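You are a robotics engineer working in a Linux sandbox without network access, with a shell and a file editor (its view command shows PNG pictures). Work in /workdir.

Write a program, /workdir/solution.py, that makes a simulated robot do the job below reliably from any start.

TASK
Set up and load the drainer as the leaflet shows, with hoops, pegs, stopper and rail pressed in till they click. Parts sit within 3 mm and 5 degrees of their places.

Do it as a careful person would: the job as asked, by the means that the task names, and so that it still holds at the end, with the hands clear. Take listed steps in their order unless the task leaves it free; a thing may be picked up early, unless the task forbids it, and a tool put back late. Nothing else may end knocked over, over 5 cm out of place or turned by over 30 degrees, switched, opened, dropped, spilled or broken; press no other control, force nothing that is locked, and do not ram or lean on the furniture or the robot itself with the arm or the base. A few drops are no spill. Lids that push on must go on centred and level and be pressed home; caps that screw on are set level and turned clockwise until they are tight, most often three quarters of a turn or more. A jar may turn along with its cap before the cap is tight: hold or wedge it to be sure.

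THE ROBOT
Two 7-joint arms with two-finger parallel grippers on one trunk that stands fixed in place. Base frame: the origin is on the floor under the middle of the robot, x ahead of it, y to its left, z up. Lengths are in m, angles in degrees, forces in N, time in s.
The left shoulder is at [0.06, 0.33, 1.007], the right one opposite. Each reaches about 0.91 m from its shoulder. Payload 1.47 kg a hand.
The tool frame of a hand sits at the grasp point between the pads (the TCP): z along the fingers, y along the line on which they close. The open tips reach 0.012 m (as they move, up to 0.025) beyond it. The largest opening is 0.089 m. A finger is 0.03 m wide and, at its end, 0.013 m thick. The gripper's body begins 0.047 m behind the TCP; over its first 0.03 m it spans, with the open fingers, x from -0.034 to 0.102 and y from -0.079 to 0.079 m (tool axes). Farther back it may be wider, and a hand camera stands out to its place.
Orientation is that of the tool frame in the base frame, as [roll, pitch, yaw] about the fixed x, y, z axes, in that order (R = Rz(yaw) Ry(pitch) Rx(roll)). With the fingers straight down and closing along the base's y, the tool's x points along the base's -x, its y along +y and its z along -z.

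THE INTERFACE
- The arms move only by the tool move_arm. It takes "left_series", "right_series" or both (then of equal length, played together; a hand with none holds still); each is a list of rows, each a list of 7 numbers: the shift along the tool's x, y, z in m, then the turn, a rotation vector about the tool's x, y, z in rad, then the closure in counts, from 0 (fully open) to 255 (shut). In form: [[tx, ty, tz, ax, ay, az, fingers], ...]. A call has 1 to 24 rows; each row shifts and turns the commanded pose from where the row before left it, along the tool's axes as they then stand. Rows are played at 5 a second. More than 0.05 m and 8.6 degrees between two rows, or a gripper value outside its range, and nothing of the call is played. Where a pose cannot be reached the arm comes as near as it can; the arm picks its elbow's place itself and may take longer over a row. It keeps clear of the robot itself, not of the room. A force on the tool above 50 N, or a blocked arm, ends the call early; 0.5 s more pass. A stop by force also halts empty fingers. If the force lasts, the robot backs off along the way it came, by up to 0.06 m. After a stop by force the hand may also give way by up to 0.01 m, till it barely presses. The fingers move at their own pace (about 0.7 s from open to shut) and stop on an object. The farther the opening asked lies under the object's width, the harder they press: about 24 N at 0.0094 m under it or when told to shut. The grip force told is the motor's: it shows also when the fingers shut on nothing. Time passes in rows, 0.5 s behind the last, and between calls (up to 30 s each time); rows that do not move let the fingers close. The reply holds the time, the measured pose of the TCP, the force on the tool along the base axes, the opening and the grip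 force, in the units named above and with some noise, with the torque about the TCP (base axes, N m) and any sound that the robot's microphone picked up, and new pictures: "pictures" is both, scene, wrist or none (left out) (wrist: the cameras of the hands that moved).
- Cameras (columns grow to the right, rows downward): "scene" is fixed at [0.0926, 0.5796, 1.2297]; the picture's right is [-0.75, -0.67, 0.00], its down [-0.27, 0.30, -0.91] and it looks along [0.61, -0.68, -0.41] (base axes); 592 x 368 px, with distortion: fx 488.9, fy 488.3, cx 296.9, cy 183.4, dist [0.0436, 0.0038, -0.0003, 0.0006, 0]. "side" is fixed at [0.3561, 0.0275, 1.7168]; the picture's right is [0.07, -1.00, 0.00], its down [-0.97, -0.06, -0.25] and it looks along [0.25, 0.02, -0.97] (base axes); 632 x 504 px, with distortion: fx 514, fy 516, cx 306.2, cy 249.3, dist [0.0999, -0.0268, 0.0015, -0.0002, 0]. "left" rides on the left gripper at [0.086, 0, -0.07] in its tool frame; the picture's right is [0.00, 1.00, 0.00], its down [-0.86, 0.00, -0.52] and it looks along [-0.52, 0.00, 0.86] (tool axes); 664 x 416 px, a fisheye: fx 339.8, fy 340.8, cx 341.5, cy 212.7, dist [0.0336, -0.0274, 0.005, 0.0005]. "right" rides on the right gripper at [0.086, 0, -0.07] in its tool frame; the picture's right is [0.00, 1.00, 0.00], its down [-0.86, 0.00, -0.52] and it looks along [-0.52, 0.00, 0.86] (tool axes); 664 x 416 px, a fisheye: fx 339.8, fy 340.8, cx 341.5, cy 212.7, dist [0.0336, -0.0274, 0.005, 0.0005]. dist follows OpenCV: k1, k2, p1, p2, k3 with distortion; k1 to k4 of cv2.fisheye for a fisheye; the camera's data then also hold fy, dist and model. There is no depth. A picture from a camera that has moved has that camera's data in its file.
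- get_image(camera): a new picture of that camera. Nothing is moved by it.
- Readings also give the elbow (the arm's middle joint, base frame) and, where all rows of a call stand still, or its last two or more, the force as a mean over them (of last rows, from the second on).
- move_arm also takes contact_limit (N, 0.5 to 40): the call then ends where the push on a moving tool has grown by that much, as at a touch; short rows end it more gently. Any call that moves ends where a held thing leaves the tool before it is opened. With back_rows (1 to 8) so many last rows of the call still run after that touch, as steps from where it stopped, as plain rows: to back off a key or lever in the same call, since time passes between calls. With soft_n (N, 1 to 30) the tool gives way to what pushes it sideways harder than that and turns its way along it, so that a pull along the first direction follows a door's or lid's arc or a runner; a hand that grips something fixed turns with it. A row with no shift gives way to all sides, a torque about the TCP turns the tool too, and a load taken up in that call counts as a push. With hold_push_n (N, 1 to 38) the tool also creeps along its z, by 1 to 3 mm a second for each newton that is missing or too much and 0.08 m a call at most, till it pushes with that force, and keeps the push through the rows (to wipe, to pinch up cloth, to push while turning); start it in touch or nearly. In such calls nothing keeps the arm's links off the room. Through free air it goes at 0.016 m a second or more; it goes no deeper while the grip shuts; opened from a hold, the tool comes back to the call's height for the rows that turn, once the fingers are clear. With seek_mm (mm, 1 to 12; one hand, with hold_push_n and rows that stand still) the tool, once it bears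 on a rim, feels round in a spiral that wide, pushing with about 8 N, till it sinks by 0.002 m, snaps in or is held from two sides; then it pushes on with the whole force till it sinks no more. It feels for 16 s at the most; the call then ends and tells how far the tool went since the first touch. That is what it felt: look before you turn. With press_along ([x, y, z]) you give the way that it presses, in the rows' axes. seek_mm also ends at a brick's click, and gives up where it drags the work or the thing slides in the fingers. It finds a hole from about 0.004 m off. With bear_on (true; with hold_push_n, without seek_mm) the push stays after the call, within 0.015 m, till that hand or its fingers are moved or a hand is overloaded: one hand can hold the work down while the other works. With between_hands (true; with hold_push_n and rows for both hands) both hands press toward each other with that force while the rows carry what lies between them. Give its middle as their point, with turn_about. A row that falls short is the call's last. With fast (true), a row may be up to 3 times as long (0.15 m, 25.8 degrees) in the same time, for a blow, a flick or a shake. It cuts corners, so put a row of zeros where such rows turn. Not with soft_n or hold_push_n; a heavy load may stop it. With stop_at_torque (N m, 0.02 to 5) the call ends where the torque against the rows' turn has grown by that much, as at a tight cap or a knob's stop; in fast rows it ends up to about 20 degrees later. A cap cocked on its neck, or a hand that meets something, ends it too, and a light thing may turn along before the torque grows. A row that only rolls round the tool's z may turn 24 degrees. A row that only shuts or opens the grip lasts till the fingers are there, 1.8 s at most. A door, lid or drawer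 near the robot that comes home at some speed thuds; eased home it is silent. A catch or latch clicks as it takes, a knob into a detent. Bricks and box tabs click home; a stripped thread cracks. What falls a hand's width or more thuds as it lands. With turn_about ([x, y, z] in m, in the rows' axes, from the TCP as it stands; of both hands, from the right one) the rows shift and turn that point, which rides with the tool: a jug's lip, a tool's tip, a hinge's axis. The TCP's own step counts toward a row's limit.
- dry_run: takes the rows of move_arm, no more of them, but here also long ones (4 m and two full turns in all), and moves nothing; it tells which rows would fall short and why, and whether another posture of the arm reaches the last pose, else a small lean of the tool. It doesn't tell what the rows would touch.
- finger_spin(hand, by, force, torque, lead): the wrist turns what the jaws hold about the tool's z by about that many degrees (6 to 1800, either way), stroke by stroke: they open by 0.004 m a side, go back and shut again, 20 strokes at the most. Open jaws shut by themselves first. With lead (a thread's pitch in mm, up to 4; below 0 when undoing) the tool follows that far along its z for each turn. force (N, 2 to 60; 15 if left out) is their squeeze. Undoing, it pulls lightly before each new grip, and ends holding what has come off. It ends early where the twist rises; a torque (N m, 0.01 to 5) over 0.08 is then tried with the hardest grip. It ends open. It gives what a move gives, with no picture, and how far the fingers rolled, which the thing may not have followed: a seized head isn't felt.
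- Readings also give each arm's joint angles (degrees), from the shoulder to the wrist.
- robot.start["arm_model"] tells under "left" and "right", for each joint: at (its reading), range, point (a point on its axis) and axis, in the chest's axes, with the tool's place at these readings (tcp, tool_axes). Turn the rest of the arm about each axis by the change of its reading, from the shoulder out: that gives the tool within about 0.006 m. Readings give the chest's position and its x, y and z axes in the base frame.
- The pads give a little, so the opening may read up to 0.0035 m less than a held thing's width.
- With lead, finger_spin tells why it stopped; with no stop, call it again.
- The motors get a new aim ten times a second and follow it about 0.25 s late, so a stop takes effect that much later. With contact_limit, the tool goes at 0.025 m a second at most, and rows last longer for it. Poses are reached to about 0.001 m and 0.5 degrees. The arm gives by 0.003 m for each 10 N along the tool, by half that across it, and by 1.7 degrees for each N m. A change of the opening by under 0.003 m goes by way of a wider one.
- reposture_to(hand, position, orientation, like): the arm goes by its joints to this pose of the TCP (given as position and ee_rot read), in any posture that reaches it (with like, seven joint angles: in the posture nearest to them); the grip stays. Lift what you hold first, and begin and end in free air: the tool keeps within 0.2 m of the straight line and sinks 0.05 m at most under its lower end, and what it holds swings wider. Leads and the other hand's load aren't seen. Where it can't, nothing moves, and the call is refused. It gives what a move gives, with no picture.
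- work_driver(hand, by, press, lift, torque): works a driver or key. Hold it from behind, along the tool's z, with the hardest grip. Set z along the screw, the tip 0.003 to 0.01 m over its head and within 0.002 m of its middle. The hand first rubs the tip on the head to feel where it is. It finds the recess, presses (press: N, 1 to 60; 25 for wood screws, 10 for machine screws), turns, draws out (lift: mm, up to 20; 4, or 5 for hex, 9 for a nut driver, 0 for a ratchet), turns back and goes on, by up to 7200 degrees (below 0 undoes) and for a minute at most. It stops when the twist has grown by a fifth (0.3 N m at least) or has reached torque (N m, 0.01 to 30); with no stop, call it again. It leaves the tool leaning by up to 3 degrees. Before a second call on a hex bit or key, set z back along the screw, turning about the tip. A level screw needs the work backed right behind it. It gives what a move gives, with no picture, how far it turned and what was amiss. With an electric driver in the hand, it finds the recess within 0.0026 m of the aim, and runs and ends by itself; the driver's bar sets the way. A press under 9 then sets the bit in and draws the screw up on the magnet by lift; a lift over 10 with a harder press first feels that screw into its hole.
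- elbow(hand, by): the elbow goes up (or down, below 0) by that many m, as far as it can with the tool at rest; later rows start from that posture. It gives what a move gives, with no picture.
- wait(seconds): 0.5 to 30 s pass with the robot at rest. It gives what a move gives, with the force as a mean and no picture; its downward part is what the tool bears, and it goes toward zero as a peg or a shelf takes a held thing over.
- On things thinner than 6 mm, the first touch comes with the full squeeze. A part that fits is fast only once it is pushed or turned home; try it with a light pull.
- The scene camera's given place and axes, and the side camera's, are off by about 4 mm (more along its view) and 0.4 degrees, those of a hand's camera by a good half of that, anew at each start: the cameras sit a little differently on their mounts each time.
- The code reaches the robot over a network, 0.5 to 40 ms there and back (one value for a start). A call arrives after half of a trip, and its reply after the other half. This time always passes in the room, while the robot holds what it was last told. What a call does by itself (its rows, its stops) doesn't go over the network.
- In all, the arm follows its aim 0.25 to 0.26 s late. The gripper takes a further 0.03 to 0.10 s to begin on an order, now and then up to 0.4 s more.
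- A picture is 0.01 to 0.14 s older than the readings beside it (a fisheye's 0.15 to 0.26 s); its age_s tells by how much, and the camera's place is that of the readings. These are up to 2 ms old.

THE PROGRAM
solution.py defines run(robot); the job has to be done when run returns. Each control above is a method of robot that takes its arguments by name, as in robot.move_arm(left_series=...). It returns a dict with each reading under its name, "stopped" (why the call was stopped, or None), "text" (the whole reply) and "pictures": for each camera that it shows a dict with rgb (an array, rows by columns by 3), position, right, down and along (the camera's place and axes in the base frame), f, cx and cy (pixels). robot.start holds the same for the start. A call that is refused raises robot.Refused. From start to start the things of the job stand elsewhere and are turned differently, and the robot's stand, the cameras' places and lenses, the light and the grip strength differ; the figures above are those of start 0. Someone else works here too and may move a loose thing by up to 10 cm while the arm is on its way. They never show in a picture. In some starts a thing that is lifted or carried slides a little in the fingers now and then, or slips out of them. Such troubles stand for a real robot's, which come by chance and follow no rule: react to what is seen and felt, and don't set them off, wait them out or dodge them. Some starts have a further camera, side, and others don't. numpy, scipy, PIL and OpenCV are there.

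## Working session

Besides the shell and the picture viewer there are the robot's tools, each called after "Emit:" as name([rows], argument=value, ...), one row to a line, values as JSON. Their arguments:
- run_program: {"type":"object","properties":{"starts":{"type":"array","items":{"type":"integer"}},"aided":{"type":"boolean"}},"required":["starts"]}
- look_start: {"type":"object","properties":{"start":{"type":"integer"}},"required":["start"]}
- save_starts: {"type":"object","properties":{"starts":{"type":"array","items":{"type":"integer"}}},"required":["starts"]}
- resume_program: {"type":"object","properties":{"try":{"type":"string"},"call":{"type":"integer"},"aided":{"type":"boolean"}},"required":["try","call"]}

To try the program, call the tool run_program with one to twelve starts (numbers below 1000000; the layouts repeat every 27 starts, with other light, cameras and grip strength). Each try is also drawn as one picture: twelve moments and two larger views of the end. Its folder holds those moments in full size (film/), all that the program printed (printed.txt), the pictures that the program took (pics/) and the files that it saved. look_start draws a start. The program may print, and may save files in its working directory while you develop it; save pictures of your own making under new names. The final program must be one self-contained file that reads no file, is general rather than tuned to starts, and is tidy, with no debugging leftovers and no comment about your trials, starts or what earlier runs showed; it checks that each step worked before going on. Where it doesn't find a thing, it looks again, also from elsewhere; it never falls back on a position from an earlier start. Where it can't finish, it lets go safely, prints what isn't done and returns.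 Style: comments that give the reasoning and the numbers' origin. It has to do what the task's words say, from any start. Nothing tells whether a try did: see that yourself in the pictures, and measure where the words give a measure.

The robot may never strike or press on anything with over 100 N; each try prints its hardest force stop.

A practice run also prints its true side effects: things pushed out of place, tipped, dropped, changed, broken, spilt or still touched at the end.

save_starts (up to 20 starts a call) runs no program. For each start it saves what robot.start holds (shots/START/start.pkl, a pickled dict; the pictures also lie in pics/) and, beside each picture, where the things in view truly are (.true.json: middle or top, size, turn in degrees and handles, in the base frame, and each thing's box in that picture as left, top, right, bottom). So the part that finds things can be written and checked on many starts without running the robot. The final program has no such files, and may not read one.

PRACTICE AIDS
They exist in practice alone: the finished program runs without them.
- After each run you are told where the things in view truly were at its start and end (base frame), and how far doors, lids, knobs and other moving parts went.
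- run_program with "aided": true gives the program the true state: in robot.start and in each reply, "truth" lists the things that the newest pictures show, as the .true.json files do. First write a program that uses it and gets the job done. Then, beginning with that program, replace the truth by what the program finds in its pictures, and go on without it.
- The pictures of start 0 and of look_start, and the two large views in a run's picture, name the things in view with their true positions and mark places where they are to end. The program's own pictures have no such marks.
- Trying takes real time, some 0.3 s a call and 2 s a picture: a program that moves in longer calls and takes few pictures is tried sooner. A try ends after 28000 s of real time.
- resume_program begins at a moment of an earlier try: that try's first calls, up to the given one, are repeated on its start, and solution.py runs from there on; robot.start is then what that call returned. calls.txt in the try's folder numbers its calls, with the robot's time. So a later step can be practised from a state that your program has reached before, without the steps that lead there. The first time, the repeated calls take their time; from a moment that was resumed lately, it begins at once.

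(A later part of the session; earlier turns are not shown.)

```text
jump right [ 0.45 -0.15  1.03] [ 26. -23.   3. 135. -11.  51.  34.] [26.6, -22.7, 2.0, 134.7, -11.1, 50.9, 34.3] None 26.3
right go [ 0.6955 -0.0326  0.9538] err mm [2.6 0.7 2. ] deg [-0.13  0.02 -0.07] F [ 0.4  0.1 -0.7] w 0.0886 q [18.3, 41.8, -0.9, 64.3, 28.0, 66.5, -49.2] None t 29.3
right go [ 0.5447 -0.057   0.9394] err mm [ 1.1 -0.6  0.9] deg [-0.02  0.14  0.04] F [-0.4 -0.1 -1. ] w 0.0886 q [113.4, 29.1, -77.2, 141.9, 19.2, -12.6, 17.0] None t 33.3
right go [ 0.7093 -0.1587  0.9628] err mm [-1.2 -0.4 -0.9] deg [-0.03 -0.04  0.11] F [ 0.  -0.3  0. ] w 0.0886 q [46.7, 46.1, -52.8, 68.8, 36.0, 73.4, 42.9] None t 36.8
right go [ 0.5958 -0.3066  0.9626] err mm [-0.9 -1.  -2.3] deg [ 0.19 -0.13  0.24] F [-0.4 -0.3 -0.3] w 0.0886 q [126.8, 6.5, -121.1, 137.6, 45.9, 9.5, -33.3] None t 40.0
right go [ 0.38 -0.4   1.08] err mm [ 2.3  0.7 -0.9] deg [-0.  -0.6 -0. ] F [ 0.6 -0.6 -0.2] w 0.0886 q [129.5, 51.3, -157.5, 141.3, 30.2, 71.5, -39.0] None t 42.9
real 71.37914419174194

start 35: the program ran to its end; ended at 43 s after 21 calls; force stops 0; side effects: none; picture: runs/009_start35/film.png
truly, at the start (base frame, m): drainer base middle [0.701, -0.055, 0.767], turned -90.0 degrees; hooked cutlery cup middle [0.729, -0.294, 0.796], turned 89.0 degrees; cup divider middle [0.751, -0.346, 0.756], turned 91.0 degrees; saucer middle [0.716, 0.141, 0.813], turned -90.0 degrees; saucer middle [0.716, 0.206, 0.813], turned -90.0 degrees; amber tea glass middle [0.571, 0.135, 0.788], turned -90.0 degrees; amber tea glass middle [0.571, 0.225, 0.788], turned -90.0 degrees; saucer hoop middle [0.561, 0.055, 0.791], turned -90.0 degrees; saucer hoop middle [0.561, 0.01, 0.791], turned -90.0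 degrees; saucer hoop middle [0.561, -0.035, 0.791], turned -90.0 degrees; orange peg middle [0.561, -0.085, 0.781], turned -90.0 degrees; orange peg middle [0.561, -0.13, 0.781], turned -90.0 degrees; black drain stopper middle [0.586, -0.291, 0.764], turned 119.0 degrees; steel rail middle [0.711, -0.24, 0.812], turned -90.0 degrees; brown parts board middle [0.656, -0.055, 0.778], turned -90.0 degrees; red checked tea towel middle [0.69, 0.438, 0.759]
truly, at the end (base frame, m): drainer base middle [0.701, -0.055, 0.767], turned -90.0 degrees; hooked cutlery cup middle [0.729, -0.294, 0.796], turned 89.0 degrees; cup divider middle [0.751, -0.346, 0.756], turned 91.0 degrees; saucer middle [0.716, 0.141, 0.813], turned -90.0 degrees; saucer middle [0.716, 0.206, 0.813], turned -90.0 degrees; amber tea glass middle [0.571, 0.135, 0.788], turned -90.0 degrees; amber tea glass middle [0.571, 0.225, 0.788], turned -90.0 degrees; saucer hoop middle [0.561, 0.055, 0.791], turned -90.0 degrees; saucer hoop middle [0.561, 0.01, 0.791], turned -90.0 degrees; saucer hoop middle [0.561, -0.035, 0.791], turned -90.0 degrees; orange peg middle [0.561, -0.085, 0.781], turned -90.0 degrees; orange peg middle [0.561, -0.13, 0.781], turned -90.0 degrees; black drain stopper middle [0.586, -0.291, 0.764], turned 119.0 degrees; steel rail middle [0.711, -0.24, 0.812], turned -90.0 degrees; red checked tea towel middle [0.69, 0.438, 0.759]
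right go [ 0.38 -0.4   1.08] err mm [-0.4  0.7 -0.3] deg [ 0.2 -0.1  0. ] F [ 0.1  0.  -0.5] w 0.0888 q [62.4, -53.2, -44.9, 123.0, -34.8, 98.3, -154.4] None t 1.8
jump left [0.45 0.15 1.03] [ 26. -23.   3. 135. -11.  51.  34.] [24.6, -22.8, 3.8, 135.0, -10.3, 50.4, 33.5] None 6.4
left go [0.6955 0.0326 0.9538] err mm [-2.5  0.4 -2.9] deg [0.21 0.08 0.17] F [ 0.4 -0.1 -0.3] w 0.0886 q [17.4, 40.4, 0.7, 67.5, 27.2, 64.7, -49.3] None t 8.6
left go [0.5447 0.057  0.9394] err mm [-1.2  0.   0.3] deg [ 0.2   0.09 -0.  ] F [-1.   0.5 -0.3] w 0.0886 q [114.4, 29.7, -79.0, 142.5, 14.2, -12.6, 21.8] None t 11.9
left go [0.7093 0.1587 0.9628] err mm [ 0.5 -0.7 -0.6] deg [-0.04  0.17  0.19] F [0.3 1.5 0.5] w 0.0886 q [45.7, 46.2, -51.6, 67.7, 35.3, 73.7, 43.8] None t 15.3
left go [0.5958 0.3066 0.9626] err mm [-1.1 -1.6 -0.5] deg [ 0.04 -0.1   0.04] F [ 0.4  0.2 -0.5] w 0.0886 q [65.6, -9.4, -65.6, 140.5, -16.2, 5.2, 15.5] None t 19.0
left go [0.38 0.4  1.08] err mm [ 0.7  1.  -1.4] deg [-0.  -0.3 -0.1] F [-1.  -0.3  0.8] w 0.0886 q [31.5, -56.5, -29.9, 141.3, -29.3, 71.5, 13.9] None t 22.6
jump right [ 0.45 -0.15  1.03] [ 26. -23.   3. 135. -11.  51.  34.] [26.5, -22.5, 2.1, 134.7, -11.2, 50.6, 34.3] None 27.5
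right go [ 0.6955 -0.0326  0.9538] err mm [-2.  -0.3 -0. ] deg [0.03 0.25 0.15] F [ 0.5 -0.8  0.2] w 0.0888 q [18.3, 40.8, -1.0, 66.3, 28.5, 66.0, -49.9] None t 29.7
right go [ 0.5447 -0.057   0.9394] err mm [-1.2  0.3 -0.5] deg [0.13 0.29 0.38] F [-0.3 -0.5  0.2] w 0.0888 q [113.7, 28.8, -77.6, 142.4, 17.1, -13.0, 18.7] None t 33.0
right go [ 0.7093 -0.1587  0.9628] err mm [-0.1  0.2 -0.1] deg [-0.03  0.25 -0.2 ] F [ 0.1 -0.6 -0.5] w 0.0888 q [45.8, 46.2, -51.8, 67.8, 35.3, 73.8, 43.8] None t 36.4
right go [ 0.5958 -0.3066  0.9626] err mm [ 0.3  0.6 -1.4] deg [-0.14 -0.3   0.09] F [ 0.3  0.  -0.2] w 0.0888 q [66.8, -9.1, -66.7, 140.4, -14.6, 4.8, 13.9] None t 39.4
right go [ 0.38 -0.4   1.08] err mm [-0.1  1.7  0.3] deg [ 0.19 -0.1  -0.13] F [-0.1  0.2 -1.1] w 0.0888 q [31.3, -56.2, -29.4, 141.1, -28.7, 71.7, 14.1] None t 43.0
real 56.835330963134766

start 36: the program ran to its end; ended at 44 s after 21 calls; force stops 0; side effects: none; picture: runs/009_start36/film.png
truly, at the start (base frame, m): drainer base middle [0.701, -0.005, 0.767], turned -90.0 degrees; hooked cutlery cup middle [0.662, -0.301, 0.796], turned 79.0 degrees; cup divider middle [0.58, -0.168, 0.756], turned -156.0 degrees; saucer middle [0.716, 0.191, 0.813], turned -90.0 degrees; saucer middle [0.716, 0.256, 0.813], turned -90.0 degrees; amber tea glass middle [0.571, 0.185, 0.788], turned -90.0 degrees; amber tea glass middle [0.571, 0.275, 0.788], turned -90.0 degrees; saucer hoop middle [0.561, 0.105, 0.791], turned -90.0 degrees; saucer hoop middle [0.561, 0.06, 0.791], turned -90.0 degrees; saucer hoop middle [0.561, 0.015, 0.791], turned -90.0 degrees; orange peg middle [0.561, -0.035, 0.781], turned -90.0 degrees; orange peg middle [0.561, -0.08, 0.781], turned -90.0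 degrees; black drain stopper middle [0.531, -0.07, 0.764], turned -174.0 degrees; steel rail middle [0.711, -0.19, 0.812], turned -90.0 degrees; yellow dish cloth middle [0.746, -0.464, 0.762]; bamboo linen crate middle [0.75, -0.49, 0.765], turned -90.0 degrees
truly, at the end (base frame, m): drainer base middle [0.701, -0.005, 0.767], turned -90.0 degrees; hooked cutlery cup middle [0.662, -0.301, 0.796], turned 79.0 degrees; cup divider middle [0.58, -0.168, 0.756], turned -156.0 degrees; saucer middle [0.716, 0.191, 0.813], turned -90.0 degrees; saucer middle [0.716, 0.256, 0.813], turned -90.0 degrees; amber tea glass middle [0.571, 0.185, 0.788], turned -90.0 degrees; amber tea glass middle [0.571, 0.275, 0.788], turned -90.0 degrees; saucer hoop middle [0.561, 0.105, 0.791], turned -90.0 degrees; saucer hoop middle [0.561, 0.06, 0.791], turned -90.0 degrees; saucer hoop middle [0.561, 0.015, 0.791], turned -90.0 degrees; orange peg middle [0.561, -0.035, 0.781], turned -90.0 degrees; orange peg middle [0.561, -0.08, 0.781], turned -90.0 degrees; black drain stopper middle [0.531, -0.07, 0.764], turned -174.0 degrees; steel rail middle [0.711, -0.19, 0.812], turned -90.0 degrees
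right go [ 0.38 -0.4   1.08] err mm [-0.2 -1.1  0.4] deg [-0.  -0.2  0.1] F [0.2 0.1 0. ] w 0.0886 q [66.5, -56.6, -45.6, 122.5, -37.6, 101.1, -151.4] None t 1.8
jump left [0.45 0.15 1.03] [ 26. -23.   3. 135. -11.  51.  34.] [25.2, -22.6, 3.2, 134.8, -10.4, 50.6, 33.6] None 6.6
left go [0.6955 0.0326 0.9538] err mm [-0.  -0.2  0.3] deg [0.13 0.02 0.17] F [ 0.2  0.  -0.7] w 0.0888 q [17.6, 41.0, 0.3, 65.9, 27.3, 65.5, -49.2] None t 9.5
left go [0.5447 0.057  0.9394] err mm [-1.4  1.8 -0.3] deg [-0.38  0.04 -0.11] F [-1.2  0.4 -0.7] w 0.0888 q [113.8, 28.9, -78.2, 142.9, 15.6, -13.5, 20.3] None t 13.5
left go [0.7093 0.1587 0.9628] err mm [-0.1  0.1  0.3] deg [ 0.31 -0.03  0.1 ] F [-0.2  0.1  0. ] w 0.0888 q [46.3, 46.2, -52.4, 68.1, 35.5, 73.7, 43.5] None t 16.9
left go [0.5958 0.3066 0.9626] err mm [-0.8 -0.6 -0.2] deg [ 0.1  0.1 -0.2] F [ 0.   0.4 -0.1] w 0.0888 q [123.6, 7.5, -118.0, 137.3, 46.0, 10.4, -32.9] None t 20.2
left go [0.38 0.4  1.08] err mm [-0.6 -1.2  0.6] deg [-0.09 -0.5   0.07] F [-0.3 -0.7  0.2] w 0.0888 q [127.1, 52.4, -156.5, 141.0, 31.5, 73.2, -40.4] None t 23.2
jump right [ 0.45 -0.15  1.03] [ 26. -23.   3. 135. -11.  51.  34.] [25.4, -22.8, 3.1, 134.8, -10.8, 50.7, 34.3] None 28.0
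right go [ 0.6955 -0.0326  0.9538] err mm [0.3 0.5 1.5] deg [ 0.08 -0.02  0.17] F [-0.1  0.5  0.4] w 0.0886 q [17.6, 41.2, 0.2, 65.6, 27.7, 65.8, -49.6] None t 30.1
right go [ 0.5447 -0.057   0.9394] err mm [-0.1  0.1 -0.1] deg [-0.11  0.01  0.28] F [-0.1  0.1 -0.1] w 0.0886 q [113.5, 29.3, -78.0, 142.4, 15.3, -13.1, 20.4] None t 33.5
right go [ 0.7093 -0.1587  0.9628] err mm [-0.3  2.2 -0.4] deg [-0.24 -0.11  0.21] F [ 0.   1.6 -0.8] w 0.0886 q [46.5, 46.2, -52.3, 68.3, 35.5, 73.4, 43.4] None t 36.8
right go [ 0.5958 -0.3066  0.9626] err mm [0.7 1.4 1.5] deg [-0.01  0.19 -0.04] F [-0.7 -0.3  0.6] w 0.0886 q [120.8, 8.1, -115.3, 136.8, 46.3, 11.1, -32.5] None t 40.6
right go [ 0.38 -0.4   1.08] err mm [ 0.7 -0.5 -0.4] deg [-0.  -0.5 -0.1] F [ 0.1  0.5 -0.7] w 0.0886 q [127.2, 52.1, -156.5, 141.1, 31.4, 72.7, -40.4] None t 44.2
real 84.15260934829712

start 37: the program ran to its end; ended at 44 s after 21 calls; force stops 0; side effects: none; picture: runs/009_start37/film.png
truly, at the start (base frame, m): drainer base middle [0.701, 0.095, 0.767], turned -90.0 degrees; hooked cutlery cup middle [0.653, -0.163, 0.796], turned 53.0 degrees; cup divider middle [0.583, -0.073, 0.756], turned -151.0 degrees; saucer middle [0.716, 0.291, 0.813], turned -90.0 degrees; saucer middle [0.716, 0.356, 0.813], turned -90.0 degrees; amber tea glass middle [0.571, 0.285, 0.788], turned -90.0 degrees; amber tea glass middle [0.571, 0.375, 0.788], turned -90.0 degrees; saucer hoop middle [0.561, 0.205, 0.791], turned -90.0 degrees; saucer hoop middle [0.561, 0.16, 0.791], turned -90.0 degrees; saucer hoop middle [0.561, 0.115, 0.791], turned -90.0 degrees; orange peg middle [0.561, 0.065, 0.781], turned -90.0 degrees; orange peg middle [0.561, 0.02, 0.781], turned -90.0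 degrees; black drain stopper middle [0.574, -0.191, 0.764], turned 57.0 degrees; steel rail middle [0.711, -0.09, 0.812], turned -90.0 degrees; brown parts board middle [0.656, 0.095, 0.778], turned -90.0 degrees
truly, at the end (base frame, m): drainer base middle [0.701, 0.095, 0.767], turned -90.0 degrees; hooked cutlery cup middle [0.653, -0.163, 0.796], turned 53.0 degrees; cup divider middle [0.583, -0.073, 0.756], turned -151.0 degrees; saucer middle [0.716, 0.291, 0.813], turned -90.0 degrees; saucer middle [0.716, 0.356, 0.813], turned -90.0 degrees; amber tea glass middle [0.571, 0.285, 0.788], turned -90.0 degrees; amber tea glass middle [0.571, 0.375, 0.788], turned -90.0 degrees; saucer hoop middle [0.561, 0.205, 0.791], turned -90.0 degrees; saucer hoop middle [0.561, 0.16, 0.791], turned -90.0 degrees; saucer hoop middle [0.561, 0.115, 0.791], turned -90.0 degrees; orange peg middle [0.561, 0.065, 0.781], turned -90.0 degrees; orange peg middle [0.561, 0.02, 0.781], turned -90.0 degrees; black drain stopper middle [0.574, -0.191, 0.764], turned 57.0 degrees; steel rail middle [0.711, -0.09, 0.812], turned -90.0 degrees
right go [ 0.38 -0.4   1.08] err mm [ 0.2 -1.   1.5] deg [ 0.2 -0.1  0.1] F [ 0.3 -0.5  0.1] w 0.0889 q [27.9, -34.9, -28.9, 124.8, -15.9, 86.6, -175.6] None t 2.4
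jump left [0.45 0.15 1.03] [ 26. -23.   3. 135. -11.  51.  34.] [23.6, -22.8, 4.8, 135.0, -10.0, 50.4, 33.6] None 7.2
left go [0.6955 0.0326 0.9538] err mm [-1.5 -0.5 -1.8] deg [-0.08 -0.02 -0.07] F [-0.4 -0.8  1.2] w 0.0887 q [16.9, 40.8, 1.4, 66.7, 26.9, 65.0, -49.4] None t 9.3
left go [0.5447 0.057  0.9394] err mm [-0.  -0.2 -1.6] deg [ 0.14  0.11 -0.28] F [-0.1 -0.1  0.2] w 0.0887 q [113.1, 29.3, -77.4, 142.3, 16.2, -13.1, 19.6] None t 12.6
left go [0.7093 0.1587 0.9628] err mm [ 1.   0.1 -0.3] deg [0.31 0.11 0.01] F [0.9 1.  1. ] w 0.0887 q [46.5, 47.2, -53.7, 67.4, 36.8, 74.4, 43.0] None t 16.0
left go [0.5958 0.3066 0.9626] err mm [ 0.7 -1.2  0.9] deg [-0.12 -0.02  0.02] F [-0.8  0.6  0.5] w 0.0887 q [125.5, 7.0, -119.8, 137.3, 44.8, 9.9, -31.6] None t 19.1
left go [0.38 0.4  1.08] err mm [ 0.  -0.4 -2.3] deg [ 0.19 -0.5  -0.23] F [-0.4 -0.1  0.1] w 0.0887 q [128.8, 51.9, -157.2, 141.6, 30.6, 71.9, -39.8] None t 21.9
jump right [ 0.45 -0.15  1.03] [ 26. -23.   3. 135. -11.  51.  34.] [24.0, -22.6, 4.2, 134.7, -9.7, 50.5, 33.4] None 27.2
right go [ 0.6955 -0.0326  0.9538] err mm [-1.1  2.5 -2.9] deg [-0.11  0.23  0.01] F [-0.2 -0.2  0.2] w 0.0889 q [17.2, 41.2, 1.2, 66.2, 26.8, 65.2, -48.9] None t 29.5
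right go [ 0.5447 -0.057   0.9394] err mm [-1.9  0.8 -0.8] deg [-0.02  0.14  0.04] F [0.3 0.1 0. ] w 0.0889 q [114.0, 29.5, -78.0, 142.5, 16.5, -12.9, 19.9] None t 32.8
right go [ 0.7093 -0.1587  0.9628] err mm [0.7 0.8 1.4] deg [ 0.11 -0.04  0.12] F [-0.1  0.4 -0.5] w 0.0889 q [46.0, 46.3, -52.3, 67.7, 35.9, 73.9, 43.3] None t 36.8
right go [ 0.5958 -0.3066  0.9626] err mm [2.  1.4 3. ] deg [ 0.05  0.09 -0.18] F [-0.1 -0.2 -0.1] w 0.0889 q [124.1, 7.3, -118.5, 136.9, 43.6, 10.4, -30.3] None t 40.4
right go [ 0.38 -0.4   1.08] err mm [ 1.3 -1.2 -0.2] deg [ 0.09 -0.2   0.03] F [0.3 0.7 0.5] w 0.0889 q [128.5, 51.1, -157.2, 140.8, 30.3, 72.3, -39.5] None t 44.0
real 87.40848922729492

start 38: the program ran to its end; ended at 44 s after 21 calls; force stops 0; side effects: none; picture: runs/009_start38/film.png
truly, at the start (base frame, m): drainer base middle [0.699, -0.019, 0.767], turned 93.0 degrees; hooked cutlery cup middle [0.689, -0.294, 0.796], turned 6.0 degrees; cup divider middle [0.652, -0.343, 0.758], turned 62.0 degrees; saucer middle [0.716, 0.191, 0.813], turned -90.0 degrees; saucer middle [0.716, 0.256, 0.813], turned -90.0 degrees; amber tea glass middle [0.571, 0.185, 0.788], turned -90.0 degrees; amber tea glass middle [0.571, 0.275, 0.788], turned -90.0 degrees; saucer hoop middle [0.561, 0.105, 0.791], turned -90.0 degrees; saucer hoop middle [0.561, 0.06, 0.791], turned -90.0 degrees; saucer hoop middle [0.561, 0.015, 0.791], turned -90.0 degrees; orange peg middle [0.561, -0.035, 0.781], turned -90.0 degrees; orange peg middle [0.561, -0.08, 0.781], turned -90.0 degrees; black drain stopper middle [0.813, -0.271, 0.752], turned 165.0 degrees; steel rail middle [0.711, -0.19, 0.812], turned -90.0 degrees; brown parts board middle [0.656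, -0.005, 0.778], turned -90.0 degrees
truly, at the end (base frame, m): drainer base middle [0.699, -0.019, 0.767], turned 93.0 degrees; hooked cutlery cup middle [0.689, -0.294, 0.796], turned 6.0 degrees; cup divider middle [0.652, -0.343, 0.758], turned 62.0 degrees; saucer middle [0.716, 0.191, 0.813], turned -90.0 degrees; saucer middle [0.716, 0.256, 0.813], turned -90.0 degrees; amber tea glass middle [0.571, 0.185, 0.788], turned -90.0 degrees; amber tea glass middle [0.571, 0.275, 0.788], turned -90.0 degrees; saucer hoop middle [0.561, 0.105, 0.791], turned -90.0 degrees; saucer hoop middle [0.561, 0.06, 0.791], turned -90.0 degrees; saucer hoop middle [0.561, 0.015, 0.791], turned -90.0 degrees; orange peg middle [0.561, -0.035, 0.781], turned -90.0 degrees; orange peg middle [0.561, -0.08, 0.781], turned -90.0 degrees; black drain stopper middle [0.813, -0.271, 0.752], turned 165.0 degrees; steel rail middle [0.711, -0.19, 0.812], turned -90.0 degrees
right go [ 0.38 -0.4   1.08] err mm [-0.5  1.6  0. ] deg [ 0.2 -0.1  0. ] F [ 0.3 -0.1  0. ] w 0.0886 q [63.2, -53.6, -45.0, 122.9, -35.1, 98.8, -153.8] None t 1.6
jump left [0.45 0.15 1.03] [ 26. -23.   3. 135. -11.  51.  34.] [23.7, -22.6, 4.5, 134.7, -9.9, 50.6, 33.3] None 6.3
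left go [0.6955 0.0326 0.9538] err mm [ 0.2 -1.1  2. ] deg [0.08 0.1  0.13] F [0.4 0.4 0.4] w 0.0888 q [16.8, 41.2, 1.6, 65.5, 26.5, 65.7, -48.6] None t 9.2
left go [0.5447 0.057  0.9394] err mm [-0.2 -0.6  0.8] deg [ 0.17  0.21 -0.08] F [ 0.5 -0.4  0. ] w 0.0888 q [113.9, 29.3, -78.2, 142.1, 16.3, -12.5, 19.6] None t 13.4
left go [0.7093 0.1587 0.9628] err mm [ 1.7 -0.6 -0.8] deg [-0.04  0.03 -0.21] F [-1.2 -0.5 -0.4] w 0.0888 q [45.8, 46.6, -52.2, 67.5, 36.0, 73.9, 43.1] None t 16.8
left go [0.5958 0.3066 0.9626] err mm [ 0.8  0.2 -0.5] deg [-0.03 -0.11 -0.12] F [0.4 0.  0.1] w 0.0888 q [125.9, 6.6, -120.2, 137.4, 44.3, 9.5, -31.7] None t 20.0
left go [0.38 0.4  1.08] err mm [ 1.2  0.7 -0.5] deg [-0.  -0.3 -0.1] F [-0.3  0.   0.2] w 0.0888 q [129.1, 51.2, -157.5, 141.0, 30.0, 72.0, -39.3] None t 22.9
jump right [ 0.45 -0.15  1.03] [ 26. -23.   3. 135. -11.  51.  34.] [26.9, -22.6, 1.8, 134.8, -11.5, 50.8, 34.6] None 27.6
right go [ 0.6955 -0.0326  0.9538] err mm [-0.1  0.6 -0. ] deg [-0.16 -0.18  0.26] F [0.7 0.1 1.2] w 0.0886 q [18.7, 41.1, -1.4, 65.9, 28.5, 65.8, -50.0] None t 29.7
right go [ 0.5447 -0.057   0.9394] err mm [-0.1  1.1  0.2] deg [ 0.03 -0.05  0.04] F [0.2 0.4 0.2] w 0.0886 q [113.5, 29.4, -77.2, 142.0, 18.8, -12.9, 17.8] None t 33.1
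right go [ 0.7093 -0.1587  0.9628] err mm [-0.5  1.7 -0.1] deg [0.19 0.17 0.11] F [-0.3  0.6 -0.4] w 0.0886 q [46.5, 46.7, -53.3, 67.9, 36.7, 74.2, 42.9] None t 36.4
right go [ 0.5958 -0.3066  0.9626] err mm [ 0.3 -0.3  1.3] deg [-0.11  0.   -0.11] F [ 0.3 -0.1  0. ] w 0.0886 q [123.3, 7.6, -117.7, 137.2, 45.3, 10.4, -31.9] None t 40.2
right go [ 0.38 -0.4   1.08] err mm [-0.2 -0.3 -1.8] deg [-0.  -0.3 -0. ] F [-0.3  0.5 -0.9] w 0.0886 q [128.9, 51.6, -157.4, 141.4, 30.3, 72.1, -39.5] None t 43.8
real 76.53301501274109

start 39: the program ran to its end; ended at 46 s after 21 calls; force stops 0; side effects: none; picture: runs/009_start39/film.png
truly, at the start (base frame, m): drainer base middle [0.701, -0.005, 0.767], turned -90.0 degrees; hooked cutlery cup middle [0.635, -0.267, 0.796], turned 113.0 degrees; cup divider middle [0.553, -0.192, 0.756], turned -79.0 degrees; saucer middle [0.716, 0.191, 0.813], turned -90.0 degrees; saucer middle [0.716, 0.256, 0.813], turned -90.0 degrees; amber tea glass middle [0.571, 0.185, 0.788], turned -90.0 degrees; amber tea glass middle [0.571, 0.275, 0.788], turned -90.0 degrees; saucer hoop middle [0.561, 0.105, 0.791], turned -90.0 degrees; saucer hoop middle [0.561, 0.06, 0.791], turned -90.0 degrees; saucer hoop middle [0.561, 0.015, 0.791], turned -90.0 degrees; orange peg middle [0.561, -0.035, 0.781], turned -90.0 degrees; orange peg middle [0.561, -0.08, 0.781], turned -90.0 degrees; black drain stopper middle [0.527, -0.063, 0.764], turned 148.0 degrees; steel rail middle [0.711, -0.19, 0.812], turned -90.0 degrees; brown parts board middle [0.656, -0.005, 0.778], turned -90.0 degrees; red checked tea towel middle [0.69, 0.488, 0.759]
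truly, at the end (base frame, m): drainer base middle [0.701, -0.005, 0.767], turned -90.0 degrees; hooked cutlery cup middle [0.635, -0.267, 0.796], turned 113.0 degrees; cup divider middle [0.553, -0.192, 0.756], turned -79.0 degrees; saucer middle [0.716, 0.191, 0.813], turned -90.0 degrees; saucer middle [0.716, 0.256, 0.813], turned -90.0 degrees; amber tea glass middle [0.571, 0.185, 0.788], turned -90.0 degrees; amber tea glass middle [0.571, 0.275, 0.788], turned -90.0 degrees; saucer hoop middle [0.561, 0.105, 0.791], turned -90.0 degrees; saucer hoop middle [0.561, 0.06, 0.791], turned -90.0 degrees; saucer hoop middle [0.561, 0.015, 0.791], turned -90.0 degrees; orange peg middle [0.561, -0.035, 0.781], turned -90.0 degrees; orange peg middle [0.561, -0.08, 0.781], turned -90.0 degrees; black drain stopper middle [0.527, -0.063, 0.764], turned 148.0 degrees; steel rail middle [0.711, -0.19, 0.812], turned -90.0 degrees
right go [ 0.38 -0.4   1.08] err mm [-0.8  0.3  0.4] deg [ 0.2 -0.1  0. ] F [-1.   0.3 -0.6] w 0.0889 q [62.3, -53.2, -44.8, 122.9, -34.7, 98.5, -154.4] None t 1.8
jump left [0.45 0.15 1.03] [ 26. -23.   3. 135. -11.  51.  34.] [25.5, -22.6, 2.9, 134.6, -10.6, 51.0, 34.0] None 6.4
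left go [0.6955 0.0326 0.9538] err mm [-0.4 -0.   1.3] deg [0.21 0.08 0.07] F [0.2 0.3 0.6] w 0.0889 q [17.9, 41.0, -0.1, 65.6, 27.5, 66.0, -49.2] None t 9.3
left go [0.5447 0.057  0.9394] err mm [ 0.1  0.  -0.2] deg [-0.06  0.06 -0.12] F [ 0.6 -0.1  0.3] w 0.0889 q [113.5, 29.3, -77.7, 142.3, 16.3, -13.1, 19.8] None t 13.3
left go [0.7093 0.1587 0.9628] err mm [-0.3 -1.2  0.3] deg [ 0.1   0.03 -0.31] F [ 0.1 -1.  -0.3] w 0.0889 q [46.2, 46.3, -52.4, 68.0, 35.8, 73.8, 43.1] None t 16.6
left go [0.5958 0.3066 0.9626] err mm [-0.5 -1.1  0.8] deg [ 0.04 -0.1   0.04] F [ 0.1  0.1 -0.1] w 0.0889 q [124.2, 7.6, -118.3, 137.4, 45.9, 10.1, -32.4] None t 20.5
left go [0.38 0.4  1.08] err mm [-0.7 -0.6  0.4] deg [-0.  0. -0.] F [ 0.2 -0.3  0. ] w 0.0889 q [128.3, 51.7, -157.1, 140.8, 30.4, 72.9, -39.6] None t 24.5
jump right [ 0.45 -0.15  1.03] [ 26. -23.   3. 135. -11.  51.  34.] [24.8, -22.8, 3.7, 134.9, -10.6, 50.5, 33.9] None 29.3
right go [ 0.6955 -0.0326  0.9538] err mm [-0.6  0.1 -0.7] deg [0.06 0.12 0.21] F [ 0.4 -0.5 -0.4] w 0.0889 q [17.3, 41.1, 0.6, 66.0, 27.4, 65.7, -49.6] None t 31.6
right go [ 0.5447 -0.057   0.9394] err mm [ 0.9 -0.6 -0.1] deg [-0.12 -0.2   0.2 ] F [ 0.  -0.2  0.4] w 0.0889 q [113.3, 29.6, -77.9, 142.4, 14.9, -13.3, 20.9] None t 35.5
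right go [ 0.7093 -0.1587  0.9628] err mm [-0.2  0.1 -0.5] deg [-0.24  0.04 -0.2 ] F [ 0.2 -0.2 -0.7] w 0.0889 q [46.1, 46.1, -52.1, 68.2, 35.3, 73.5, 43.7] None t 39.7
right go [ 0.5958 -0.3066  0.9626] err mm [-0.5  0.5 -1. ] deg [ 0.13  0.08 -0.22] F [-0.9  0.6  0. ] w 0.0889 q [124.2, 7.2, -118.4, 137.5, 45.3, 9.8, -31.8] None t 42.8
right go [ 0.38 -0.4   1.08] err mm [ 0.   0.1 -0.3] deg [-0.28 -0.4  -0.  ] F [0.4 0.6 0.5] w 0.0889 q [127.3, 52.3, -156.5, 141.2, 31.3, 72.8, -40.4] None t 45.7
real 59.52555060386658

start 40: the program ran to its end; ended at 47 s after 21 calls; force stops 0; side effects: none; picture: runs/009_start40/film.png
truly, at the start (base frame, m): drainer base middle [0.701, -0.105, 0.767], turned -90.0 degrees; hooked cutlery cup middle [0.69, -0.387, 0.796], turned 85.0 degrees; cup divider middle [0.524, -0.412, 0.754], turned 106.0 degrees; saucer middle [0.716, 0.091, 0.813], turned -90.0 degrees; saucer middle [0.716, 0.156, 0.813], turned -90.0 degrees; amber tea glass middle [0.571, 0.085, 0.788], turned -90.0 degrees; amber tea glass middle [0.571, 0.175, 0.788], turned -90.0 degrees; saucer hoop middle [0.561, 0.005, 0.791], turned -90.0 degrees; saucer hoop middle [0.561, -0.04, 0.791], turned -90.0 degrees; saucer hoop middle [0.561, -0.085, 0.791], turned -90.0 degrees; orange peg middle [0.561, -0.135, 0.781], turned -90.0 degrees; orange peg middle [0.561, -0.18, 0.781], turned -90.0 degrees; black drain stopper middle [0.551, -0.318, 0.764], turned -32.0 degrees; steel rail middle [0.711, -0.29, 0.812], turned -90.0 degrees
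truly, at the end (base frame, m): drainer base middle [0.701, -0.105, 0.767], turned -90.0 degrees; hooked cutlery cup middle [0.69, -0.387, 0.796], turned 85.0 degrees; cup divider middle [0.524, -0.412, 0.754], turned 106.0 degrees; saucer middle [0.716, 0.091, 0.813], turned -90.0 degrees; saucer middle [0.716, 0.156, 0.813], turned -90.0 degrees; amber tea glass middle [0.571, 0.085, 0.788], turned -90.0 degrees; amber tea glass middle [0.571, 0.175, 0.788], turned -90.0 degrees; saucer hoop middle [0.561, 0.005, 0.791], turned -90.0 degrees; saucer hoop middle [0.561, -0.04, 0.791], turned -90.0 degrees; saucer hoop middle [0.561, -0.085, 0.791], turned -90.0 degrees; orange peg middle [0.561, -0.135, 0.781], turned -90.0 degrees; orange peg middle [0.561, -0.18, 0.781], turned -90.0 degrees; black drain stopper middle [0.551, -0.318, 0.764], turned -32.0 degrees; steel rail middle [0.711, -0.29, 0.812], turned -90.0 degrees; red checked tea towel middle [0.69, 0.388, 0.759]
right go [ 0.38 -0.4   1.08] err mm [ 0.4  0.1 -0.4] deg [0.2 0.  0.1] F [-0.5  0.9 -0.1] w 0.0888 q [65.2, -55.1, -45.6, 122.5, -36.4, 100.0, -152.6] None t 1.4
jump left [0.45 0.15 1.03] [ 26. -23.   3. 135. -11.  51.  34.] [23.4, -22.7, 4.9, 134.8, -9.8, 50.5, 33.3] None 5.8
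left go [0.6955 0.0326 0.9538] err mm [-0.2 -0.8  0.9] deg [-0.    0.04 -0.07] F [-0.1  0.7 -0.7] w 0.0889 q [16.7, 41.1, 1.8, 65.8, 26.4, 65.4, -48.9] None t 8.7
left go [0.5447 0.057  0.9394] err mm [-0.5 -0.2 -0.5] deg [ 0.23 -0.02 -0.02] F [ 0.   0.4 -0.7] w 0.0889 q [113.9, 29.8, -78.6, 142.5, 13.7, -12.9, 22.2] None t 13.0
left go [0.7093 0.1587 0.9628] err mm [-0.  -1.4  0. ] deg [ 0.1  -0.25  0.08] F [ 0.2 -0.6  0.4] w 0.0889 q [46.5, 46.2, -52.5, 68.4, 35.8, 73.3, 43.5] None t 16.3
left go [0.5958 0.3066 0.9626] err mm [ 0.8 -0.9  1.2] deg [-0.02 -0.21 -0.02] F [ 0.2  0.6 -0.3] w 0.0889 q [123.0, 7.5, -117.3, 137.1, 46.4, 10.2, -32.9] None t 20.2
left go [0.38 0.4  1.08] err mm [-1.  -0.1  0.1] deg [ 0.09 -0.6  -0.17] F [ 0.4  0.7 -0.1] w 0.0889 q [128.9, 51.9, -157.6, 141.4, 30.4, 72.2, -39.7] None t 23.8
jump right [ 0.45 -0.15  1.03] [ 26. -23.   3. 135. -11.  51.  34.] [25.5, -22.8, 2.9, 134.9, -10.6, 50.4, 33.8] None 28.6
right go [ 0.6955 -0.0326  0.9538] err mm [-0.   0.9  0.9] deg [-0.11  0.23  0.01] F [-0.1  0.5  0.7] w 0.0888 q [17.8, 41.3, -0.1, 65.3, 27.6, 66.2, -49.2] None t 31.6
right go [ 0.5447 -0.057   0.9394] err mm [-0.4 -0.4 -0.3] deg [-0.05  0.03  0.16] F [0.5 0.6 0.3] w 0.0888 q [113.6, 29.2, -77.6, 142.3, 17.2, -13.1, 18.8] None t 35.9
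right go [ 0.7093 -0.1587  0.9628] err mm [-0.9  0.1  0.3] deg [ 0.04  0.17 -0.09] F [0.9 0.5 0.1] w 0.0888 q [46.4, 46.3, -52.8, 68.2, 36.2, 73.9, 43.2] None t 39.2
right go [ 0.5958 -0.3066  0.9626] err mm [0.5 2.1 0.6] deg [ 0.06  0.19 -0.18] F [ 0.3 -0.5  0.4] w 0.0888 q [121.6, 7.8, -115.8, 137.0, 46.1, 10.6, -32.2] None t 43.0
right go [ 0.38 -0.4   1.08] err mm [-1.3  0.8 -0.1] deg [ 0.19 -0.4  -0.03] F [-0.3  0.  -0.1] w 0.0888 q [127.4, 52.3, -156.8, 141.2, 31.4, 73.1, -40.3] None t 46.6
real 59.563291788101196

start 44: the program ran to its end; ended at 44 s after 21 calls; force stops 0; side effects: none; picture: runs/009_start44/film.png
truly, at the start (base frame, m): drainer base middle [0.701, 0.045, 0.767], turned -90.0 degrees; hooked cutlery cup middle [0.645, -0.203, 0.796], turned 104.0 degrees; cup divider middle [0.539, -0.145, 0.756], turned -60.0 degrees; saucer middle [0.716, 0.241, 0.813], turned -90.0 degrees; saucer middle [0.716, 0.306, 0.813], turned -90.0 degrees; amber tea glass middle [0.571, 0.235, 0.788], turned -90.0 degrees; amber tea glass middle [0.571, 0.325, 0.788], turned -90.0 degrees; saucer hoop middle [0.561, 0.155, 0.791], turned -90.0 degrees; saucer hoop middle [0.561, 0.11, 0.791], turned -90.0 degrees; saucer hoop middle [0.561, 0.065, 0.791], turned -90.0 degrees; orange peg middle [0.561, 0.015, 0.781], turned -90.0 degrees; orange peg middle [0.561, -0.03, 0.781], turned -90.0 degrees; black drain stopper middle [0.528, 0.009, 0.764], turned 174.0 degrees; steel rail middle [0.711, -0.14, 0.812], turned -90.0 degrees; brown parts board middle [0.656, 0.045, 0.778], turned -90.0 degrees; yellow dish cloth middle [0.746, -0.414, 0.762]
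truly, at the end (base frame, m): drainer base middle [0.701, 0.045, 0.767], turned -90.0 degrees; hooked cutlery cup middle [0.645, -0.203, 0.796], turned 104.0 degrees; cup divider middle [0.539, -0.145, 0.756], turned -60.0 degrees; saucer middle [0.716, 0.241, 0.813], turned -90.0 degrees; saucer middle [0.716, 0.306, 0.813], turned -90.0 degrees; amber tea glass middle [0.571, 0.235, 0.788], turned -90.0 degrees; amber tea glass middle [0.571, 0.325, 0.788], turned -90.0 degrees; saucer hoop middle [0.561, 0.155, 0.791], turned -90.0 degrees; saucer hoop middle [0.561, 0.11, 0.791], turned -90.0 degrees; saucer hoop middle [0.561, 0.065, 0.791], turned -90.0 degrees; orange peg middle [0.561, 0.015, 0.781], turned -90.0 degrees; orange peg middle [0.561, -0.03, 0.781], turned -90.0 degrees; black drain stopper middle [0.528, 0.009, 0.764], turned 174.0 degrees; steel rail middle [0.711, -0.14, 0.812], turned -90.0 degrees
right go [ 0.38 -0.4   1.08] err mm [-0.9  1.3  2.2] deg [0. 0. 0.] F [ 0.2 -1.1  0.5] w 0.0892 q [67.1, -56.5, -45.5, 122.1, -37.4, 101.6, -151.0] None t 2.5
jump left [0.45 0.15 1.03] [ 26. -23.   3. 135. -11.  51.  34.] [23.4, -22.9, 5.0, 135.0, -9.8, 50.4, 33.5] None 7.3
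left go [0.6955 0.0326 0.9538] err mm [1.2 1.7 1.5] deg [-0.17 -0.08 -0.17] F [ 0.  -0.2  0.4] w 0.0889 q [16.2, 41.1, 2.2, 65.7, 26.3, 65.5, -49.2] None t 10.2
left go [0.5447 0.057  0.9394] err mm [ 1.6 -0.3 -1.4] deg [-0.12  0.08 -0.1 ] F [0.5 0.1 0. ] w 0.0889 q [112.6, 29.3, -77.0, 142.0, 16.0, -13.2, 20.1] None t 14.3
left go [0.7093 0.1587 0.9628] err mm [-0.4 -3.2 -2.4] deg [ 0.03  0.1  -0.11] F [0.5 0.2 1. ] w 0.0889 q [46.5, 46.5, -52.6, 68.2, 36.2, 73.6, 43.3] None t 17.6
left go [0.5958 0.3066 0.9626] err mm [-1.5 -1.9 -1.1] deg [-0.05  0.09 -0.12] F [ 0.7  0.1 -0.8] w 0.0889 q [125.1, 7.3, -119.2, 137.6, 45.4, 10.0, -32.1] None t 20.8
left go [0.38 0.4  1.08] err mm [-1.1 -2.2  0.8] deg [ 0.09 -0.6  -0.27] F [-0.5 -0.6 -0.2] w 0.0889 q [130.1, 51.8, -158.1, 141.4, 29.7, 72.1, -38.9] None t 23.6
jump right [ 0.45 -0.15  1.03] [ 26. -23.   3. 135. -11.  51.  34.] [26.1, -22.6, 2.4, 134.6, -10.8, 50.7, 34.0] None 29.4
right go [ 0.6955 -0.0326  0.9538] err mm [ 3.1 -1.   0.6] deg [-0.19 -0.05 -0.  ] F [0.8 0.8 0.4] w 0.0892 q [17.8, 41.8, -0.4, 64.5, 27.7, 66.2, -49.4] None t 31.5
right go [ 0.5447 -0.057   0.9394] err mm [ 1.3 -0.1  0.2] deg [0.06 0.06 0.22] F [-0.4 -0.4  0.6] w 0.0892 q [112.9, 28.9, -77.1, 142.1, 17.0, -13.3, 18.7] None t 34.9
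right go [ 0.7093 -0.1587  0.9628] err mm [0.2 1.1 0.1] deg [-0.17  0.25 -0.01] F [ 0.6 -0.8  0.1] w 0.0892 q [45.6, 46.2, -51.5, 67.5, 35.1, 74.0, 43.8] None t 38.3
right go [ 0.5958 -0.3066  0.9626] err mm [-0.6  2.2 -1.2] deg [-0.13 -0.2   0.19] F [ 0.1 -1.3  0.5] w 0.0892 q [69.4, -10.3, -69.8, 140.2, -20.9, 5.3, 18.9] None t 41.5
right go [ 0.38 -0.4   1.08] err mm [-0.4 -0.5  0.1] deg [ 0.09 -0.4  -0.17] F [-1.3 -0.2  0.8] w 0.0892 q [32.5, -57.1, -30.1, 141.1, -30.0, 72.2, 14.9] None t 44.4
real 60.48783206939697

start 50: the program ran to its end; ended at 46 s after 21 calls; force stops 0; side effects: none; picture: runs/009_start50/film.png
truly, at the start (base frame, m): drainer base middle [0.701, -0.105, 0.767], turned -90.0 degrees; hooked cutlery cup middle [0.692, -0.38, 0.796], turned 137.0 degrees; cup divider middle [0.558, -0.418, 0.756], turned 102.0 degrees; saucer middle [0.716, 0.091, 0.813], turned -90.0 degrees; saucer middle [0.716, 0.156, 0.813], turned -90.0 degrees; amber tea glass middle [0.571, 0.085, 0.788], turned -90.0 degrees; amber tea glass middle [0.571, 0.175, 0.788], turned -90.0 degrees; saucer hoop middle [0.561, 0.005, 0.791], turned -90.0 degrees; saucer hoop middle [0.561, -0.04, 0.791], turned -90.0 degrees; saucer hoop middle [0.561, -0.085, 0.791], turned -90.0 degrees; orange peg middle [0.561, -0.135, 0.781], turned -90.0 degrees; orange peg middle [0.561, -0.18, 0.781], turned -90.0 degrees; black drain stopper middle [0.808, -0.341, 0.752], turned -45.0 degrees; steel rail middle [0.711, -0.29, 0.812], turned -90.0 degrees
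truly, at the end (base frame, m): drainer base middle [0.701, -0.105, 0.767], turned -90.0 degrees; hooked cutlery cup middle [0.692, -0.38, 0.796], turned 137.0 degrees; cup divider middle [0.558, -0.418, 0.756], turned 102.0 degrees; saucer middle [0.716, 0.091, 0.813], turned -90.0 degrees; saucer middle [0.716, 0.156, 0.813], turned -90.0 degrees; amber tea glass middle [0.571, 0.085, 0.788], turned -90.0 degrees; amber tea glass middle [0.571, 0.175, 0.788], turned -90.0 degrees; saucer hoop middle [0.561, 0.005, 0.791], turned -90.0 degrees; saucer hoop middle [0.561, -0.04, 0.791], turned -90.0 degrees; saucer hoop middle [0.561, -0.085, 0.791], turned -90.0 degrees; orange peg middle [0.561, -0.135, 0.781], turned -90.0 degrees; orange peg middle [0.561, -0.18, 0.781], turned -90.0 degrees; black drain stopper middle [0.808, -0.341, 0.752], turned -45.0 degrees; steel rail middle [0.711, -0.29, 0.812], turned -90.0 degrees; red checked tea towel middle [0.69, 0.388, 0.759]
right go [ 0.38 -0.4   1.08] err mm [2.  1.3 0.8] deg [0. 0. 0.] F [ 0.1 -0.5 -0.5] w 0.0889 q [64.9, -54.2, -45.6, 122.2, -36.0, 99.7, -152.9] None t 2.2
jump left [0.45 0.15 1.03] [ 26. -23.   2. 135. -11.  51.  34.] [24.4, -22.6, 3.9, 134.8, -10.2, 50.4, 33.5] None 6.9
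left go [0.6955 0.0326 0.9538] err mm [-0.  -1.7  1.2] deg [-0.08 -0.02 -0.07] F [ 0.5 -0.1 -0.3] w 0.0888 q [17.2, 41.1, 1.1, 65.7, 27.0, 65.5, -49.1] None t 9.2
left go [0.5447 0.057  0.9394] err mm [ 0.4  0.6 -0.5] deg [-0.15 -0.02 -0.1 ] F [ 1.6 -0.1  0.1] w 0.0888 q [113.2, 29.2, -77.6, 142.4, 16.0, -13.4, 20.0] None t 12.6
left go [0.7093 0.1587 0.9628] err mm [ 0.5 -1.1  0.1] deg [ 0.17 -0.04 -0.21] F [ 0.3 -0.1  0.2] w 0.0888 q [46.1, 46.4, -52.3, 67.9, 35.7, 73.7, 43.3] None t 16.0
left go [0.5958 0.3066 0.9626] err mm [0.5 0.8 1.6] deg [ 0.34  0.12 -0.01] F [ 0.2 -0.3 -1. ] w 0.0888 q [124.4, 7.4, -119.0, 137.2, 44.1, 10.3, -31.3] None t 19.7
left go [0.38 0.4  1.08] err mm [0.  2.  0.9] deg [ 0.09 -0.4  -0.07] F [-0.5  1.4 -0.1] w 0.0888 q [128.2, 51.6, -157.3, 140.8, 30.5, 72.5, -40.0] None t 23.4
jump right [ 0.45 -0.15  1.03] [ 26. -23.   2. 135. -11.  51.  34.] [26.2, -22.8, 2.3, 135.0, -11.0, 50.4, 34.1] None 28.9
right go [ 0.6955 -0.0326  0.9538] err mm [-1.6  1.  -2.7] deg [-0.11  0.23  0.01] F [ 0.5 -0.4 -1.3] w 0.0889 q [18.1, 41.0, -0.5, 66.4, 28.1, 65.4, -49.6] None t 31.2
right go [ 0.5447 -0.057   0.9394] err mm [-0.3 -0.8  1. ] deg [ 0.06 -0.15  0.24] F [ 0.8 -0.1 -0.2] w 0.0889 q [113.9, 29.2, -78.4, 142.6, 15.1, -13.3, 20.6] None t 34.6
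right go [ 0.7093 -0.1587  0.9628] err mm [-1.1  1.9  1.1] deg [-0.03  0.1   0.11] F [0.1 0.4 0.2] w 0.0889 q [46.3, 46.0, -52.2, 68.1, 35.5, 73.8, 43.5] None t 38.7
right go [ 0.5958 -0.3066  0.9626] err mm [0.5 0.7 0.2] deg [-0.19  0.01  0.23] F [-0.5 -1.4 -1. ] w 0.0889 q [67.9, -9.8, -68.0, 140.0, -17.4, 5.7, 15.9] None t 42.6
right go [ 0.38 -0.4   1.08] err mm [-2.7  0.6 -1.4] deg [-0.  -0.4 -0.2] F [-0.9  0.1  0.2] w 0.0889 q [31.8, -57.4, -29.6, 141.7, -29.7, 72.1, 14.8] None t 45.5
real 84.97734141349792

start 53: the program ran to its end; ended at 43 s after 21 calls; force stops 0; side effects: none; picture: runs/009_start53/film.png
truly, at the start (base frame, m): drainer base middle [0.701, -0.005, 0.767], turned -90.0 degrees; hooked cutlery cup middle [0.667, -0.292, 0.796], turned -127.0 degrees; cup divider middle [0.548, -0.273, 0.756], turned 16.0 degrees; saucer middle [0.716, 0.191, 0.813], turned -90.0 degrees; saucer middle [0.716, 0.256, 0.813], turned -90.0 degrees; amber tea glass middle [0.571, 0.185, 0.788], turned -90.0 degrees; amber tea glass middle [0.571, 0.275, 0.788], turned -90.0 degrees; saucer hoop middle [0.561, 0.105, 0.791], turned -90.0 degrees; saucer hoop middle [0.561, 0.06, 0.791], turned -90.0 degrees; saucer hoop middle [0.561, 0.015, 0.791], turned -90.0 degrees; orange peg middle [0.561, -0.035, 0.781], turned -90.0 degrees; orange peg middle [0.561, -0.08, 0.781], turned -90.0 degrees; black drain stopper middle [0.526, -0.209, 0.764], turned 28.0 degrees; steel rail middle [0.711, -0.19, 0.812], turned -90.0 degrees; brown parts board middle [0.656, -0.005, 0.778], turned -90.0 degrees
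truly, at the end (base frame, m): drainer base middle [0.701, -0.005, 0.767], turned -90.0 degrees; hooked cutlery cup middle [0.667, -0.292, 0.796], turned -127.0 degrees; cup divider middle [0.548, -0.273, 0.756], turned 16.0 degrees; saucer middle [0.716, 0.191, 0.813], turned -90.0 degrees; saucer middle [0.716, 0.256, 0.813], turned -90.0 degrees; amber tea glass middle [0.571, 0.185, 0.788], turned -90.0 degrees; amber tea glass middle [0.571, 0.275, 0.788], turned -90.0 degrees; saucer hoop middle [0.561, 0.105, 0.791], turned -90.0 degrees; saucer hoop middle [0.561, 0.06, 0.791], turned -90.0 degrees; saucer hoop middle [0.561, 0.015, 0.791], turned -90.0 degrees; orange peg middle [0.561, -0.035, 0.781], turned -90.0 degrees; orange peg middle [0.561, -0.08, 0.781], turned -90.0 degrees; black drain stopper middle [0.526, -0.209, 0.764], turned 28.0 degrees; steel rail middle [0.711, -0.19, 0.812], turned -90.0 degrees
right go [ 0.38 -0.4   1.08] err mm [-0.7 -0.3 -0.3] deg [ 0.2 -0.1  0. ] F [ 0.5  0.6 -0.2] w 0.0891 q [62.4, -53.4, -44.9, 123.0, -34.9, 98.5, -154.4] None t 1.8
jump left [0.45 0.15 1.03] [ 26. -23.   3. 135. -11.  51.  34.] [23.7, -22.6, 4.6, 134.8, -10.1, 50.6, 33.6] None 6.5
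left go [0.6955 0.0326 0.9538] err mm [-0.   2.3 -1.5] deg [-0.11 -0.15 -0.03] F [ 0.  -0.4 -0.3] w 0.0886 q [16.5, 40.8, 1.7, 66.7, 26.7, 64.9, -49.6] None t 9.3
left go [0.5447 0.057  0.9394] err mm [-0.8  0.8  0.7] deg [-0.33  0.03  0.06] F [ 0.8  0.7 -0.4] w 0.0886 q [114.1, 29.2, -78.1, 142.5, 17.2, -13.0, 19.3] None t 13.2
left go [0.7093 0.1587 0.9628] err mm [-0.6 -1.6  0.1] deg [ 0.1  -0.25 -0.12] F [ 0.6 -0.1 -0.1] w 0.0886 q [46.8, 46.2, -52.9, 68.6, 36.0, 73.3, 43.2] None t 16.6
left go [0.5958 0.3066 0.9626] err mm [ 0.7 -3.2  2.3] deg [ 0.05 -0.2  -0.06] F [ 0.3  0.5 -0.6] w 0.0886 q [124.7, 7.5, -118.7, 137.2, 45.0, 10.0, -31.5] None t 20.2
left go [0.38 0.4  1.08] err mm [2.2 0.5 2. ] deg [-0.19 -0.3   0.03] F [ 0.  -0.2  0. ] w 0.0886 q [128.7, 50.9, -157.4, 140.4, 30.2, 72.4, -39.1] None t 23.8
jump right [ 0.45 -0.15  1.03] [ 26. -23.   3. 135. -11.  51.  34.] [26.4, -22.8, 2.1, 134.9, -11.0, 50.5, 34.3] None 28.5
right go [ 0.6955 -0.0326  0.9538] err mm [-1.  -0.8  0.8] deg [-0.16  0.16  0.17] F [-0.4 -0.6 -0.5] w 0.0891 q [18.1, 41.0, -0.7, 65.9, 28.0, 66.0, -49.7] None t 30.7
right go [ 0.5447 -0.057   0.9394] err mm [-0.6 -0.1  2.3] deg [0.18 0.09 0.08] F [-0.8 -0.3  0.7] w 0.0891 q [114.4, 29.3, -78.8, 142.4, 15.3, -12.6, 20.7] None t 33.9
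right go [ 0.7093 -0.1587  0.9628] err mm [0.7 0.1 0.3] deg [-0.17 -0.04  0.11] F [ 0.2  0.3 -0.1] w 0.0891 q [45.6, 45.8, -51.0, 68.0, 34.5, 73.3, 43.8] None t 37.2
right go [ 0.5958 -0.3066  0.9626] err mm [ 1.2 -1.5 -2.6] deg [ 0.12 -0.02  0.08] F [ 0.1 -0.4  0.1] w 0.0891 q [72.7, -10.8, -73.6, 139.7, -21.4, 5.5, 18.8] None t 40.3
right go [ 0.38 -0.4   1.08] err mm [-1.2 -1.7 -1.7] deg [ 0.09 -0.4   0.13] F [-0.4 -0.3  0.2] w 0.0891 q [33.4, -58.0, -30.9, 141.4, -30.9, 72.5, 15.2] None t 43.2
real 72.91734957695007
```

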